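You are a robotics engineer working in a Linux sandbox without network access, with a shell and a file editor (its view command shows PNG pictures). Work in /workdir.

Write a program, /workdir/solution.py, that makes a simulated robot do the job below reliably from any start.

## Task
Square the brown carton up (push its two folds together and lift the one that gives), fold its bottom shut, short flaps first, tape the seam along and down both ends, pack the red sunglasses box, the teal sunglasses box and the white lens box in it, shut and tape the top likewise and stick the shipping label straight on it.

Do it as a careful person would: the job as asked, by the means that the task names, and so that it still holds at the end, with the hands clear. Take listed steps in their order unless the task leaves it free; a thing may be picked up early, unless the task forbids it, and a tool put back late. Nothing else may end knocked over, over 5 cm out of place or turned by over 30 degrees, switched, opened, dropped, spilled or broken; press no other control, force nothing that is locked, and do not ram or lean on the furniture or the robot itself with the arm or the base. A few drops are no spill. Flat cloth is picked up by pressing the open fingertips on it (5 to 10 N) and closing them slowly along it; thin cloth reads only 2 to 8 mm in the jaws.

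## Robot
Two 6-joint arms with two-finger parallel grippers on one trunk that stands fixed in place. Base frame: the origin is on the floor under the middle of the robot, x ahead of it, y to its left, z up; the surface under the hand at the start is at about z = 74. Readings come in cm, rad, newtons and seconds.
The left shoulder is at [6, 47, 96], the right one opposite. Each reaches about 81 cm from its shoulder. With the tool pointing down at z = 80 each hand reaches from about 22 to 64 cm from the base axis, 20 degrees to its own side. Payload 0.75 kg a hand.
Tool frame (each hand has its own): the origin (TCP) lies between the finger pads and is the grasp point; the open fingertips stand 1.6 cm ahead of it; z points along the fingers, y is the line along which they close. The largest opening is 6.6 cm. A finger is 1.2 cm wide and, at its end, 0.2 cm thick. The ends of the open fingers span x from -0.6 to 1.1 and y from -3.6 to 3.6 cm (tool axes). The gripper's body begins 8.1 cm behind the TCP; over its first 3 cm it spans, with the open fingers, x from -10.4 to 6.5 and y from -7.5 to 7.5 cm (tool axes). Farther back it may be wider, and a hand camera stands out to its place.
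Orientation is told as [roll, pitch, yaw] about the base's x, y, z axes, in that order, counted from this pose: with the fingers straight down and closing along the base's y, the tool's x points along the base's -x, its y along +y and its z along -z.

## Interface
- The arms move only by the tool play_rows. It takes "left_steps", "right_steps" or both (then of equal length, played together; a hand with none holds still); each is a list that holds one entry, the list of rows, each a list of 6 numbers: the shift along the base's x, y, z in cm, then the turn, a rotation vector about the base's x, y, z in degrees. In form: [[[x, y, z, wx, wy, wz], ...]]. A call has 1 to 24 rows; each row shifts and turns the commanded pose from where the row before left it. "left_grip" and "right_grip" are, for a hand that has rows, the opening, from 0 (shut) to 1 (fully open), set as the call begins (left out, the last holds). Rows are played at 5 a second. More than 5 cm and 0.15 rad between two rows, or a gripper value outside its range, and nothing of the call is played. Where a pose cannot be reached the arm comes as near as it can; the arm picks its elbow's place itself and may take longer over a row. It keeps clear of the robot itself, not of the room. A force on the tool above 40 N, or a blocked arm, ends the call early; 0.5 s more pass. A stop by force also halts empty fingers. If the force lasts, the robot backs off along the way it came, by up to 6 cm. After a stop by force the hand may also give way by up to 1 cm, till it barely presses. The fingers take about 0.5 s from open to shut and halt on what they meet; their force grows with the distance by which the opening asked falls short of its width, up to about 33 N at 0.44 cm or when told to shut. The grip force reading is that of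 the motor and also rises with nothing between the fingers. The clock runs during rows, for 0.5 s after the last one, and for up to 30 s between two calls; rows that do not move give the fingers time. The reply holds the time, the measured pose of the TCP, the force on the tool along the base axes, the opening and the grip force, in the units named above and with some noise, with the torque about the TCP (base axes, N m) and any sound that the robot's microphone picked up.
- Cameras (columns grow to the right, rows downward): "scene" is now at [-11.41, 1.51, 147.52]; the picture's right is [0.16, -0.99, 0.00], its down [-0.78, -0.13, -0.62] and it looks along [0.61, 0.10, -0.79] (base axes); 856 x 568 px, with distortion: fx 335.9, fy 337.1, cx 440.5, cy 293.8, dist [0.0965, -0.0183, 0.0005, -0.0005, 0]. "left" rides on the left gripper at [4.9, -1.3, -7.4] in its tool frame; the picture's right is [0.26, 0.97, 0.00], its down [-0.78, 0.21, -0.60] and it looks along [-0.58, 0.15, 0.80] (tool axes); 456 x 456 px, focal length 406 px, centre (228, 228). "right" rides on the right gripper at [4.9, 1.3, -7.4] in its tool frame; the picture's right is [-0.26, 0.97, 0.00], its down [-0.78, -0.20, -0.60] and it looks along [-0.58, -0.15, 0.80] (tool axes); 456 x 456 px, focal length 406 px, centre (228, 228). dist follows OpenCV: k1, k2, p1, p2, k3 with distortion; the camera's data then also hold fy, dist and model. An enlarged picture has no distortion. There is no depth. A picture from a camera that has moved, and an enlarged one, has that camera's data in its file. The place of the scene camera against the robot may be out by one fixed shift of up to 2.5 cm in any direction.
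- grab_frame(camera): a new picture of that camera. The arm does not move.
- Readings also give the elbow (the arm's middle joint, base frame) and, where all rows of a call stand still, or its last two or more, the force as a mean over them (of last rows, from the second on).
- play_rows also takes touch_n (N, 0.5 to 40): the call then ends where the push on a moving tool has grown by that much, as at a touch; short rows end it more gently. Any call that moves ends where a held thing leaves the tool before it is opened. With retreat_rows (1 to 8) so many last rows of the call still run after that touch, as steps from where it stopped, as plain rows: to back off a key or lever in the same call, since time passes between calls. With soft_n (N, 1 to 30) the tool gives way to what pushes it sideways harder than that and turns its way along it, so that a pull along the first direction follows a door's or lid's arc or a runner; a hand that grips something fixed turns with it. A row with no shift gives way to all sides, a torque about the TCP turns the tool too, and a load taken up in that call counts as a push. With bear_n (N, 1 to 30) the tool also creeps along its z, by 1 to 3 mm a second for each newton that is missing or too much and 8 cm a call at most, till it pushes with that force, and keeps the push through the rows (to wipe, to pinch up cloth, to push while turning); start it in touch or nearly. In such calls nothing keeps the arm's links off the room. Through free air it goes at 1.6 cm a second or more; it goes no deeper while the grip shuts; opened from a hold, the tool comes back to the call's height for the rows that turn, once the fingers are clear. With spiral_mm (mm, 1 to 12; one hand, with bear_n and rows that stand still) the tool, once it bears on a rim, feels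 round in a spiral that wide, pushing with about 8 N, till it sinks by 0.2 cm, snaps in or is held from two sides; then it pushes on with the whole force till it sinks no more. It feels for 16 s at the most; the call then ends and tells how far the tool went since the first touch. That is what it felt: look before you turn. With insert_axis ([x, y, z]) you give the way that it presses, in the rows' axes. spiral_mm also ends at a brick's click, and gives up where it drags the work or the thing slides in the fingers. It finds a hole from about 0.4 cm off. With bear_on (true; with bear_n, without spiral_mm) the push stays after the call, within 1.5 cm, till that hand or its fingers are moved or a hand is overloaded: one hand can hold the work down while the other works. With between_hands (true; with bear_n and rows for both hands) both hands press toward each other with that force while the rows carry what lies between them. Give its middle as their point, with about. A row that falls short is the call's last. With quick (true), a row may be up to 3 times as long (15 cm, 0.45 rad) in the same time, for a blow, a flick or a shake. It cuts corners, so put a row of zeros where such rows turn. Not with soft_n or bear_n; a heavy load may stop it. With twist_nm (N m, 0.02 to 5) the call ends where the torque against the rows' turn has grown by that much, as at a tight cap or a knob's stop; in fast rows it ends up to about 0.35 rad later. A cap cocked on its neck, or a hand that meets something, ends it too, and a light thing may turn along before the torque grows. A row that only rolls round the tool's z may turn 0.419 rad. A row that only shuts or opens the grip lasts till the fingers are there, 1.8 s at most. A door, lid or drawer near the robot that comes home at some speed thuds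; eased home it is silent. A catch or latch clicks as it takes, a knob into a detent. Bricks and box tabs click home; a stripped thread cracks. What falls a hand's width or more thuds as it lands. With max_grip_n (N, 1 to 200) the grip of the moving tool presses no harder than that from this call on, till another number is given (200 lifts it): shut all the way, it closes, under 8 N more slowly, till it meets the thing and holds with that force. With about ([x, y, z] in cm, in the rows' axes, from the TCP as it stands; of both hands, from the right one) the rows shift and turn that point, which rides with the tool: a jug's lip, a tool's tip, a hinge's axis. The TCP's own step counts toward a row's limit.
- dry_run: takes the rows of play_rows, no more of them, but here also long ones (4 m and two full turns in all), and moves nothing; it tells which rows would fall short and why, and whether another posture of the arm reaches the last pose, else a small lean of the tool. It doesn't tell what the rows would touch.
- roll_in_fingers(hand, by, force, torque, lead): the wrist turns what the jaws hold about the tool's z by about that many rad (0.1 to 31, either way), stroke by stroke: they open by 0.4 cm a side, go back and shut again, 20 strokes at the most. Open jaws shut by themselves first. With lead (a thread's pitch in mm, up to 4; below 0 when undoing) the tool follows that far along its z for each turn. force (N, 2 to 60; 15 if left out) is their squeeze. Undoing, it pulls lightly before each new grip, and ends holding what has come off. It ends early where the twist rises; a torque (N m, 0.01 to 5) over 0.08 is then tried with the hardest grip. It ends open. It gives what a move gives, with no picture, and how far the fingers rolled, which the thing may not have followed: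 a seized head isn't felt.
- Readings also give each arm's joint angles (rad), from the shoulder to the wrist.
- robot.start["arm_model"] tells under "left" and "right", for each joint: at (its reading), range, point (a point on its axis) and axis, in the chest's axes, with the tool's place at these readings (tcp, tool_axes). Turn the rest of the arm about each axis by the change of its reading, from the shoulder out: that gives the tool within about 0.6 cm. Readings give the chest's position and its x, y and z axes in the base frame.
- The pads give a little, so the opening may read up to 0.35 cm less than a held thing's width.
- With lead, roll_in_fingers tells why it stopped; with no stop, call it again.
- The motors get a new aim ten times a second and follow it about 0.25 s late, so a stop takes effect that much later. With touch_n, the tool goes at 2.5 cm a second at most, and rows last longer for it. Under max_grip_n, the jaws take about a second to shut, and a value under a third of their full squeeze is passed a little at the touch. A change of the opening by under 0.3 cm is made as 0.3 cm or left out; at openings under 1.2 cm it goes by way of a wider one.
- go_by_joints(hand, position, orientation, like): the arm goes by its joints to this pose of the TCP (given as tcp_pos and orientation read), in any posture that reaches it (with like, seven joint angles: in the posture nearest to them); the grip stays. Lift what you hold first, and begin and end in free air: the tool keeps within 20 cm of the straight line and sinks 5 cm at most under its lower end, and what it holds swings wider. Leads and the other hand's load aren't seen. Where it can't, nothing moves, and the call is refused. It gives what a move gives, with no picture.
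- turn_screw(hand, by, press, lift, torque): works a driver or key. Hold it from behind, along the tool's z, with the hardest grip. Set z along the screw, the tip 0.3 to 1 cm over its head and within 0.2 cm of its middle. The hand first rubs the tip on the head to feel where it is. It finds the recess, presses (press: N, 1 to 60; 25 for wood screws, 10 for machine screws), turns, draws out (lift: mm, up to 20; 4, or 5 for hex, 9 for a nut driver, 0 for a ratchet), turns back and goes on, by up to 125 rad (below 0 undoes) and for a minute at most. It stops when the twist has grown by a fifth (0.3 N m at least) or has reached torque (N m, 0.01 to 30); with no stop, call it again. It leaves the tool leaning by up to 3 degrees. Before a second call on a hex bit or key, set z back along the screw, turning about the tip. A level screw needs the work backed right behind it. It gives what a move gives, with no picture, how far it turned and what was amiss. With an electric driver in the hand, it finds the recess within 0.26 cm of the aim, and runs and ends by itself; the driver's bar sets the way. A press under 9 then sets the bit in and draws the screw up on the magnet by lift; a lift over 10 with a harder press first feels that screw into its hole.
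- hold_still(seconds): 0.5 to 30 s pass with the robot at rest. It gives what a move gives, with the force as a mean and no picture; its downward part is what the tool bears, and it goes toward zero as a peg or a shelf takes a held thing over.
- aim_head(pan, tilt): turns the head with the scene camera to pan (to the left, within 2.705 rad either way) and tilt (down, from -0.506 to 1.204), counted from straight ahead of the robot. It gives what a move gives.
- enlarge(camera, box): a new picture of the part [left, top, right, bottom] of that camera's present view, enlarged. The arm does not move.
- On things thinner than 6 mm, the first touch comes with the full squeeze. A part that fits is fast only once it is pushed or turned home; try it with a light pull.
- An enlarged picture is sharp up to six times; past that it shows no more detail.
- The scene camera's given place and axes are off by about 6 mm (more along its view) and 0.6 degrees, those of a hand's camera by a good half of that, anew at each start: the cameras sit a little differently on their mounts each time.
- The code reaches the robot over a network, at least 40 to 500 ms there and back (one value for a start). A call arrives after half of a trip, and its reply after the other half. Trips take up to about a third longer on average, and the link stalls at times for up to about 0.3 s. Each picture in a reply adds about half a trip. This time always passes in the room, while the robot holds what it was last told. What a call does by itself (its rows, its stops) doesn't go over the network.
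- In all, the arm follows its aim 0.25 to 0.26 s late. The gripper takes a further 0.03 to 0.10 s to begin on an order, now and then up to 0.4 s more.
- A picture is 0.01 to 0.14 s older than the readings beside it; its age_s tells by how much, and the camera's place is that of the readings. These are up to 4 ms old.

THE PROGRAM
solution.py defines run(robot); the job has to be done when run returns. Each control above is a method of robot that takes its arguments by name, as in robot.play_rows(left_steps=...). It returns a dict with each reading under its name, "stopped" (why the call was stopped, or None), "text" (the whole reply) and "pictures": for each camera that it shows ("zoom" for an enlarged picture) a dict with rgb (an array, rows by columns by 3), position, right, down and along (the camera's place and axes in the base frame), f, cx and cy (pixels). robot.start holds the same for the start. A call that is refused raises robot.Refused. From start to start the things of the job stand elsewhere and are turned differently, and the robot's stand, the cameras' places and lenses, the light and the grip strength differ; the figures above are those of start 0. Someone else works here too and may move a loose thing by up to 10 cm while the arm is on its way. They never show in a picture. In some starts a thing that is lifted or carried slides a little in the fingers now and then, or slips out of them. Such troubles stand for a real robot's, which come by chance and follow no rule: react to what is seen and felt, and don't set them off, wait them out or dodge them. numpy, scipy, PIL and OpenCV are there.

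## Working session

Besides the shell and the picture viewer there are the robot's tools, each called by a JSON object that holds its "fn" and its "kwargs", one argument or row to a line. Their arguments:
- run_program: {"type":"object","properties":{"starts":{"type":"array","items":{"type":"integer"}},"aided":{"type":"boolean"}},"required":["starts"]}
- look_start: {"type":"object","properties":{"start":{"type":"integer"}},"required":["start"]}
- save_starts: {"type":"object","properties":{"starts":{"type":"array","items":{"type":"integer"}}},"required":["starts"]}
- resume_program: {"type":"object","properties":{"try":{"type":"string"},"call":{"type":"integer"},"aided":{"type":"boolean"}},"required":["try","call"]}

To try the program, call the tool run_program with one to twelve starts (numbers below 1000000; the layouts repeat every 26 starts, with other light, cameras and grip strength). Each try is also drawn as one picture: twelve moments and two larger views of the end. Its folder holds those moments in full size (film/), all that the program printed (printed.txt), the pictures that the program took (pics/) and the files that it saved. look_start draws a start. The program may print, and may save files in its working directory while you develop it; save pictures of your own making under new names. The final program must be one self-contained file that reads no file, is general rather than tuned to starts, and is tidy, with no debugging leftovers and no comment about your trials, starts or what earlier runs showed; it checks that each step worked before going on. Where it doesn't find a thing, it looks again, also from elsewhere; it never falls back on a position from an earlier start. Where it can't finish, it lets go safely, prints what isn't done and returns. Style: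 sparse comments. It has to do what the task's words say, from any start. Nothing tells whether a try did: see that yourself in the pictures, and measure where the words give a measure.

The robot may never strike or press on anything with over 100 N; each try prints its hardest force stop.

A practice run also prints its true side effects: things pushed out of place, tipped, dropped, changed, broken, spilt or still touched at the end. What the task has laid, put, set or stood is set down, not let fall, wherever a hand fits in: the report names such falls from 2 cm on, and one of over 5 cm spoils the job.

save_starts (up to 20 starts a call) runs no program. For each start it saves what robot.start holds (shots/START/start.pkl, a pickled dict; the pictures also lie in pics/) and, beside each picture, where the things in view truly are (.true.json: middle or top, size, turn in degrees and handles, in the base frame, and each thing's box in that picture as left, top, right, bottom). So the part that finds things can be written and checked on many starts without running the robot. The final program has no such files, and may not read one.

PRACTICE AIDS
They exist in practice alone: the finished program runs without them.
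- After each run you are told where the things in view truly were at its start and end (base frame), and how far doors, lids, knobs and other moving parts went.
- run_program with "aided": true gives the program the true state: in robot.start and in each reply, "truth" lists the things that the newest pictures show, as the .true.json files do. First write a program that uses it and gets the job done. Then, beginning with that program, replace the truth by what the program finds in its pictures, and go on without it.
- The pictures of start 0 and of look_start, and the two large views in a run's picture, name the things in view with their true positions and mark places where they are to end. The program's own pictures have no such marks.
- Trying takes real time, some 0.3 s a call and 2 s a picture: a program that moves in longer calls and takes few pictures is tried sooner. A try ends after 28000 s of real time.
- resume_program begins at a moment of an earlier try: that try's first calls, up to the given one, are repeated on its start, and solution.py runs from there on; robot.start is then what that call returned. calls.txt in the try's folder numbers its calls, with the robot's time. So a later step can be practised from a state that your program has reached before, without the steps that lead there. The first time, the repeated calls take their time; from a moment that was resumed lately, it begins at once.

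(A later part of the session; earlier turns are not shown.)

```bash
cd /workdir && ls && wc -l src/* dev/log.py
```

```text
__pycache__
b.sh
dev
exp
lg.sh
old
pics
pr.sh
runs
sh.sh
shots
solution.py
src
start0
tmp
   431 src/10_core.py
   176 src/20_things.py
   211 src/30_sight.py
   255 src/40_eye.py
   603 src/50_job.py
   161 src/60_tape.py
    70 src/70_label.py
   179 src/80_run.py
   139 src/base.py
   104 dev/log.py
  2329 total
```

```bash
cd /workdir && cat src/80_run.py dev/log.py
```

```text
    # ------------------------------------------------------------ the steps: each looks, does what is missing and tells when all is done

    def showings(self, side, view):
        """Varied poses in which the shut fingertips stand out against the table, in an order that is quick to go through."""
        dice, found = np.random.default_rng(0), []
        blocks = self.around() + [block((50, 0, TABLE), np.eye(3), (70, 200, 19))]
        dark = ndimage.maximum_filter(blur(view.colour("black"), 1), int(7 * view.pixels_per_cm(vec(40, 0, TABLE))))
        for _ in range(4000):
            p = dice.uniform((24, -60, 86), (50, 25, 102))
            ray, z = unit(p - view.origin), leaning(dice.uniform(-180, 180), dice.uniform(10, 90))[:, 2]
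            behind = view.on_plane(view.project(p), TABLE)
            if abs(z @ ray) > cos(45) or view.at(dark, p) > 0.7 or behind[0] > self.near + 46 or not 4 < self.edge - behind[1] < 116:
                continue
            for pose in (tip(p, tool(z, k * np.cross(z, ray))) for k in (1, -1)):
                balls, q = arm_balls(side, *pose)[6:], postures(side, *pose)[0][0]
                d = balls[:, :3] - p
                hiding = (d @ ray < 0) & (np.linalg.norm(np.cross(d, ray), axis=1) < balls[:, 3] + 2.5)
                if not hiding.any() and margin(side, [pose], q)[0] > 20 and merit(side, [pose], blocks, floor=1.5) > 1.5:
                    found.append((q[3], pose))
                    break
            if len(found) == 14:
                break
        return [pose for _, pose in sorted(found, key=lambda f: f[0])], blocks

    def calibrate(self):
        rig = self.rig
        rig.state = rig.robot.aim_head(pan=0.0, tilt=0.9)
        self.rest()
        self.near, self.edge = self.eye.table()
        view = self.eye.scene()
        for side in SIDES:
            poses, blocks = self.showings(side, view)
            for pose in poses:
                try:
                    rig.travel(side, [pose], blocks, 0)
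                except NoWay:
                    continue
                self.eye.fingertips(side)
            self.rest(side)
        if min(sum(s[0] == side for s in self.eye.sightings) for side in SIDES) < 5:
            raise Trouble("the fingertips aren't to be seen")
        self.eye.calibrate()
        self.near, self.edge = self.eye.table()
        return True

    def look(self):
        self.rest()
        others = [Carton.lying(self.place, -90, 90 if self.taped else 20, self.taped > 0), self.station(ON_BOTTOM if self.taped else ON_FLAPS)]
        self.carton = self.eye.carton(self.carton or Carton.lying(self.place, -90, 2), others[:1 + (self.carton is not None)])
        return self.carton

    def off(self, goal):
        K = self.carton
        return norm(level(K.middle - goal.middle, 0)) + abs(wrap(K.yaw - goal.yaw, 180)) / 4

    def prepare(self):
        K = self.look()
        self.find_gun()
        self.find_label()
        self.find_boxes()
        goal = self.flat_spot()
        if self.make_room(goal):
            return False
        if norm(level(goal.centre - K.middle, 0)) < 1:
            return True
        self.shift_flat(goal)

    def stand(self):
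        K = self.look()
        if K.up[2] > 0.5:
            return True
        if K.corner < 14:
            self.open_up(0.33)
            self.carton = K = self.eye.carton(self.carton)
        if K.corner >= 14:
            self.stand_up([Carton(vec(max(38, self.near + 13), y, ON_FLAPS), heading(yaw), corner=45) for y, yaw in ((-5, -62), (-7, -50), (-2, -76), (-5, -76))])

    def shut(self):
        K = self.look()
        goal = self.station(K.middle[2])
        short, long = ([K.flaps[kind, k] for k in (-1, 1)] for kind in ("short", "long"))
        if max(short) < 20 and (abs(K.corner - 90) > 4 or self.off(goal) > 3):
            self.square(goal)
        elif max(short) >= 20 and self.off(goal) > 7:
            self.shift(goal)
        elif min(short) < 22:
            self.fold()
        elif min(short) < 66:
            self.tuck(134 if K.middle[2] == ON_FLAPS else 127)
        elif min(long) < 25:
            self.bend_long([k for k in (-1, 1) if K.flaps["long", k] < 25], max(long) < 25)
        elif min(long) < 45:
            self.press_long()
        else:
            return True

    def tape(self):
        K = self.look()
        stroke = Stroke(self.rig, K)
        if self.tape_holds(stroke):
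            self.taped += 1
            return True
        if roomiest("right", stroke.path())[0] < 12 and self.off(self.station(K.middle[2])) > 2:
            return self.shift(self.station(K.middle[2]))
        self.take_gun()
        self.hold_seam(stroke)
        self.lay_tape(stroke)
        self.return_gun()

    def turn_over(self):
        K, P = self.look(), self.packing_place
        if K.middle[2] == ON_BOTTOM:
            return True
        if K.middle[2] == ON_FLAPS:
            return self.tip_over()
        W = self.station(ON_BOTTOM)
        self.stand_up([Carton(P.middle + t * (W.middle - P.middle), heading(P.yaw + t * wrap(W.yaw - P.yaw, 180))) for t in (0, 0.3, 0.6, 1)])

    def fill(self):
        K = self.look()
        if self.off(self.packing_place) > 3 and len(self.packed) < len(BOXES):
            return self.square(self.packing_place)
        if set(BOXES) - set(self.items):
            self.packed = self.eye.inside(self.peek("left", K.middle, far=28), K)
            self.rest()
        missing = [name for name in BOXES if name not in self.packed]
        if not missing:
            return True
        self.find_boxes()
        try:
            self.pack(missing[0], LANES[missing[0]])
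        except NoWay:
            if missing[0] not in self.items:
                raise
            self.park(missing[0], self.work_zones())

    def stick(self):
        K = self.look()
        label = self.eye.label_on(K)
        if label:
            self.rub_label(label)
            return True
        self.find_label()
        goal = self.label_place(-1)
        self.lay_label(goal, self.take_label(self.label, goal))

    def let_go(self):
        """Puts down what the hands hold and takes them away."""
        rig = self.rig
        if "gun" not in self.items and rig.gap("right") > 1:
            rig.nudge("right", 8 * EZ, speed=5)
            self.return_gun()
        for side in SIDES:
            rig.grip(side, max(3.0, min(OPEN, rig.gap(side) + 2)))
            rig.load[side] = np.zeros((0, 4))
        self.rest()

    def persist(self, step, rounds):
        troubles = 0
        for _ in range(rounds):
            try:
                mark(self, step.__name__)
                if step():
                    return
            except Trouble as trouble:
                print("%s: %s" % (step.__name__, trouble))
                note("TROUBLE", self.rig.robot.n, trouble)
                troubles += 1
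                if troubles > TROUBLES:
                    raise
                self.let_go()
        raise Trouble("it doesn't come right")

    def steps(self):
        return [("find the hands in the camera's view", self.calibrate, 2), ("make room for the work", self.prepare, 12), ("square the carton up", self.stand, 6),
                ("fold the bottom shut", self.shut, 14), ("tape the bottom", self.tape, 6),
                ("turn the carton over", self.turn_over, 6), ("pack the boxes", self.fill, 14),
                ("fold the top shut", self.shut, 14), ("tape the top", self.tape, 6), ("stick the label on", self.stick, 6)]


np.set_printoptions(suppress=True, precision=2, linewidth=200, legacy="1.25")
TRUTH, NOTES = {}, open("notes.txt", "w")


def note(*a):
    print("  ", *a, file=NOTES, flush=True)


class Logged:
    """Writes every call to log.txt."""
    def __init__(self, robot):
        self.r, self.start, self.Refused, self.n, self.f, self.rig = robot, robot.start, robot.Refused, 0, open("log.txt", "w"), None

    def __getattr__(self, name):
        def call(**kw):
            s = getattr(self.r, name)(**kw)
            self.n += 1
            if "truth" in s:
                TRUTH.update({t["name"].replace("brown carton ", ""): dict(t, n=self.n) for t in s["truth"]})
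            line = "%d %s %s" % (self.n, name[:5], {k: (round(v, 2) if isinstance(v, float) else v) for k, v in kw.items() if "steps" not in k and k not in ("position", "orientation", "like", "box")} or "")
            for side in SIDES:
                if side + "_steps" in kw or kw.get("hand") == side or name == "hold_still":
                    R = Rotation.from_euler("xyz", s[side + "_orientation"]).as_matrix() @ DOWN
                    d = np.sum(kw.get(side + "_steps", [[[0] * 6]])[0], 0)
                    line += " %s d%s tip%s F%s g%.1f" % (side[0].upper(), np.round(d[:3], 1), np.round(vec(*s[side + "_tcp_pos"]) + 1.6 * R[:, 2], 1), np.round(s[side + "_wrist_force"]), s[side + "_finger_gap"])
            self.f.write(line + (" STOP " + str(s["stopped"]) if s.get("stopped") else "") + " " + str(s.get("sound", "") or "") + "\n")
            if "out of reach" in s.get("text", ""):
                self.f.write("   TEXT " + " ".join(l for l in s["text"].splitlines() if "reach" in l)[:600] + str([np.degrees(s[k + "_joint angles"]).round() for k in SIDES]) + "\n")
            self.f.flush()
            return s
        return call


def mark(j, tag):
    """A point to resume from."""
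    import pickle
    if not isinstance(j.rig.robot, Logged):
        return
    def flat(o):
        return ("obj", type(o).__name__, {k: v for k, v in o.__dict__.items() if k != "rgb"}) if isinstance(o, (Item, Carton, View)) else {k: flat(v) for k, v in o.items()} if isinstance(o, dict) else type(o)(map(flat, o)) if type(o) in (tuple, list) else o
    n = j.rig.robot.n + globals().get("BASE", 0)
    keep = {"job": flat({k: v for k, v in j.__dict__.items() if k not in ("rig", "eye")}), "order": j.rig.order, "offsets": j.rig.offsets, "lost": j.rig.lost, "load": j.rig.load, "n": n,
            "eye": flat({k: v for k, v in j.eye.__dict__.items() if k in ("correction", "near", "edge", "sightings", "touches")})}
    if keep["eye"].get("frame"): keep["eye"]["frame"] = dict(keep["eye"]["frame"], rgb=np.zeros((568, 856, 3), np.uint8)[:0])
    pickle.dump(keep, open("mark_%d.pkl" % n, "wb"))
    note("MARK", tag, n)
    j.rig.robot.f.write("MARK %s\n" % tag)


def resumed(robot):
    import pickle, base64
    global BASE
    def back(o):
        if isinstance(o, tuple) and len(o) == 3 and isinstance(o[0], str) and o[0] == "obj":
            x = object.__new__(globals()[o[1]]); x.__dict__.update(o[2]); return x
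        return {k: back(v) for k, v in o.items()} if isinstance(o, dict) else type(o)(map(back, o)) if type(o) in (tuple, list) else o
    keep = pickle.loads(base64.b64decode(STATE))
    j = Job(Logged(robot))
    j.__dict__.update(back(keep["job"])); j.eye.__dict__.update(back(keep["eye"]))
    j.eye.scene()
    j.rig.order, j.rig.offsets, j.rig.lost, BASE = keep["order"], keep["offsets"], keep["lost"], keep["n"]
    j.rig.load = keep.get("load", j.rig.load)
    return j




def show(self, tag, p=None, r=24):
    t = {k.replace(" flap", "").replace("bottom", "B").replace("top", "T"): round(v["now"]) for k, v in TRUTH.items() if "now" in v and v["n"] >= self.rig.robot.n - 3}
    if any(w in tag for w in SHOW):
        self.zoom(vec(42, -10, 85) if p is None else p, r)
        note("show", tag, self.rig.robot.n)


Eye.show, SHOW, TROUBLES, LAST = show, (), 4, 99
_persist_look = Job.look


def look(self):
    K = _persist_look(self)
    t = TRUTH.get("brown carton", {})
    a = {k.split()[0][0] + k.split()[1][0]: round(v["now"]) for k, v in TRUTH.items() if "now" in v and v["n"] >= self.rig.robot.n - 2}
    note("LOOK", self.rig.robot.n + globals().get("BASE", 0), "lies" if K.lies else "z%.0f" % K.middle[2], Eye.row(K).round(1), "| truth", t.get("centre"), t.get("yaw"), str(a).replace("'", "").replace(": ", ""))
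    return K


Job.look = look


def run(robot):
    import time
    j = resumed(robot) if "STATE" in globals() else Job(Logged(robot))
    try:
        for i, (what, step, rounds) in enumerate(j.steps()):
            if getattr(j, "stage", 0) <= i <= LAST:
                j.stage = i
                j.persist(step, rounds)
        j.rest()
        print("DONE")
    except Trouble as trouble:
        print("FAILED", what, trouble)
    print("cpu", round(time.process_time()))
```

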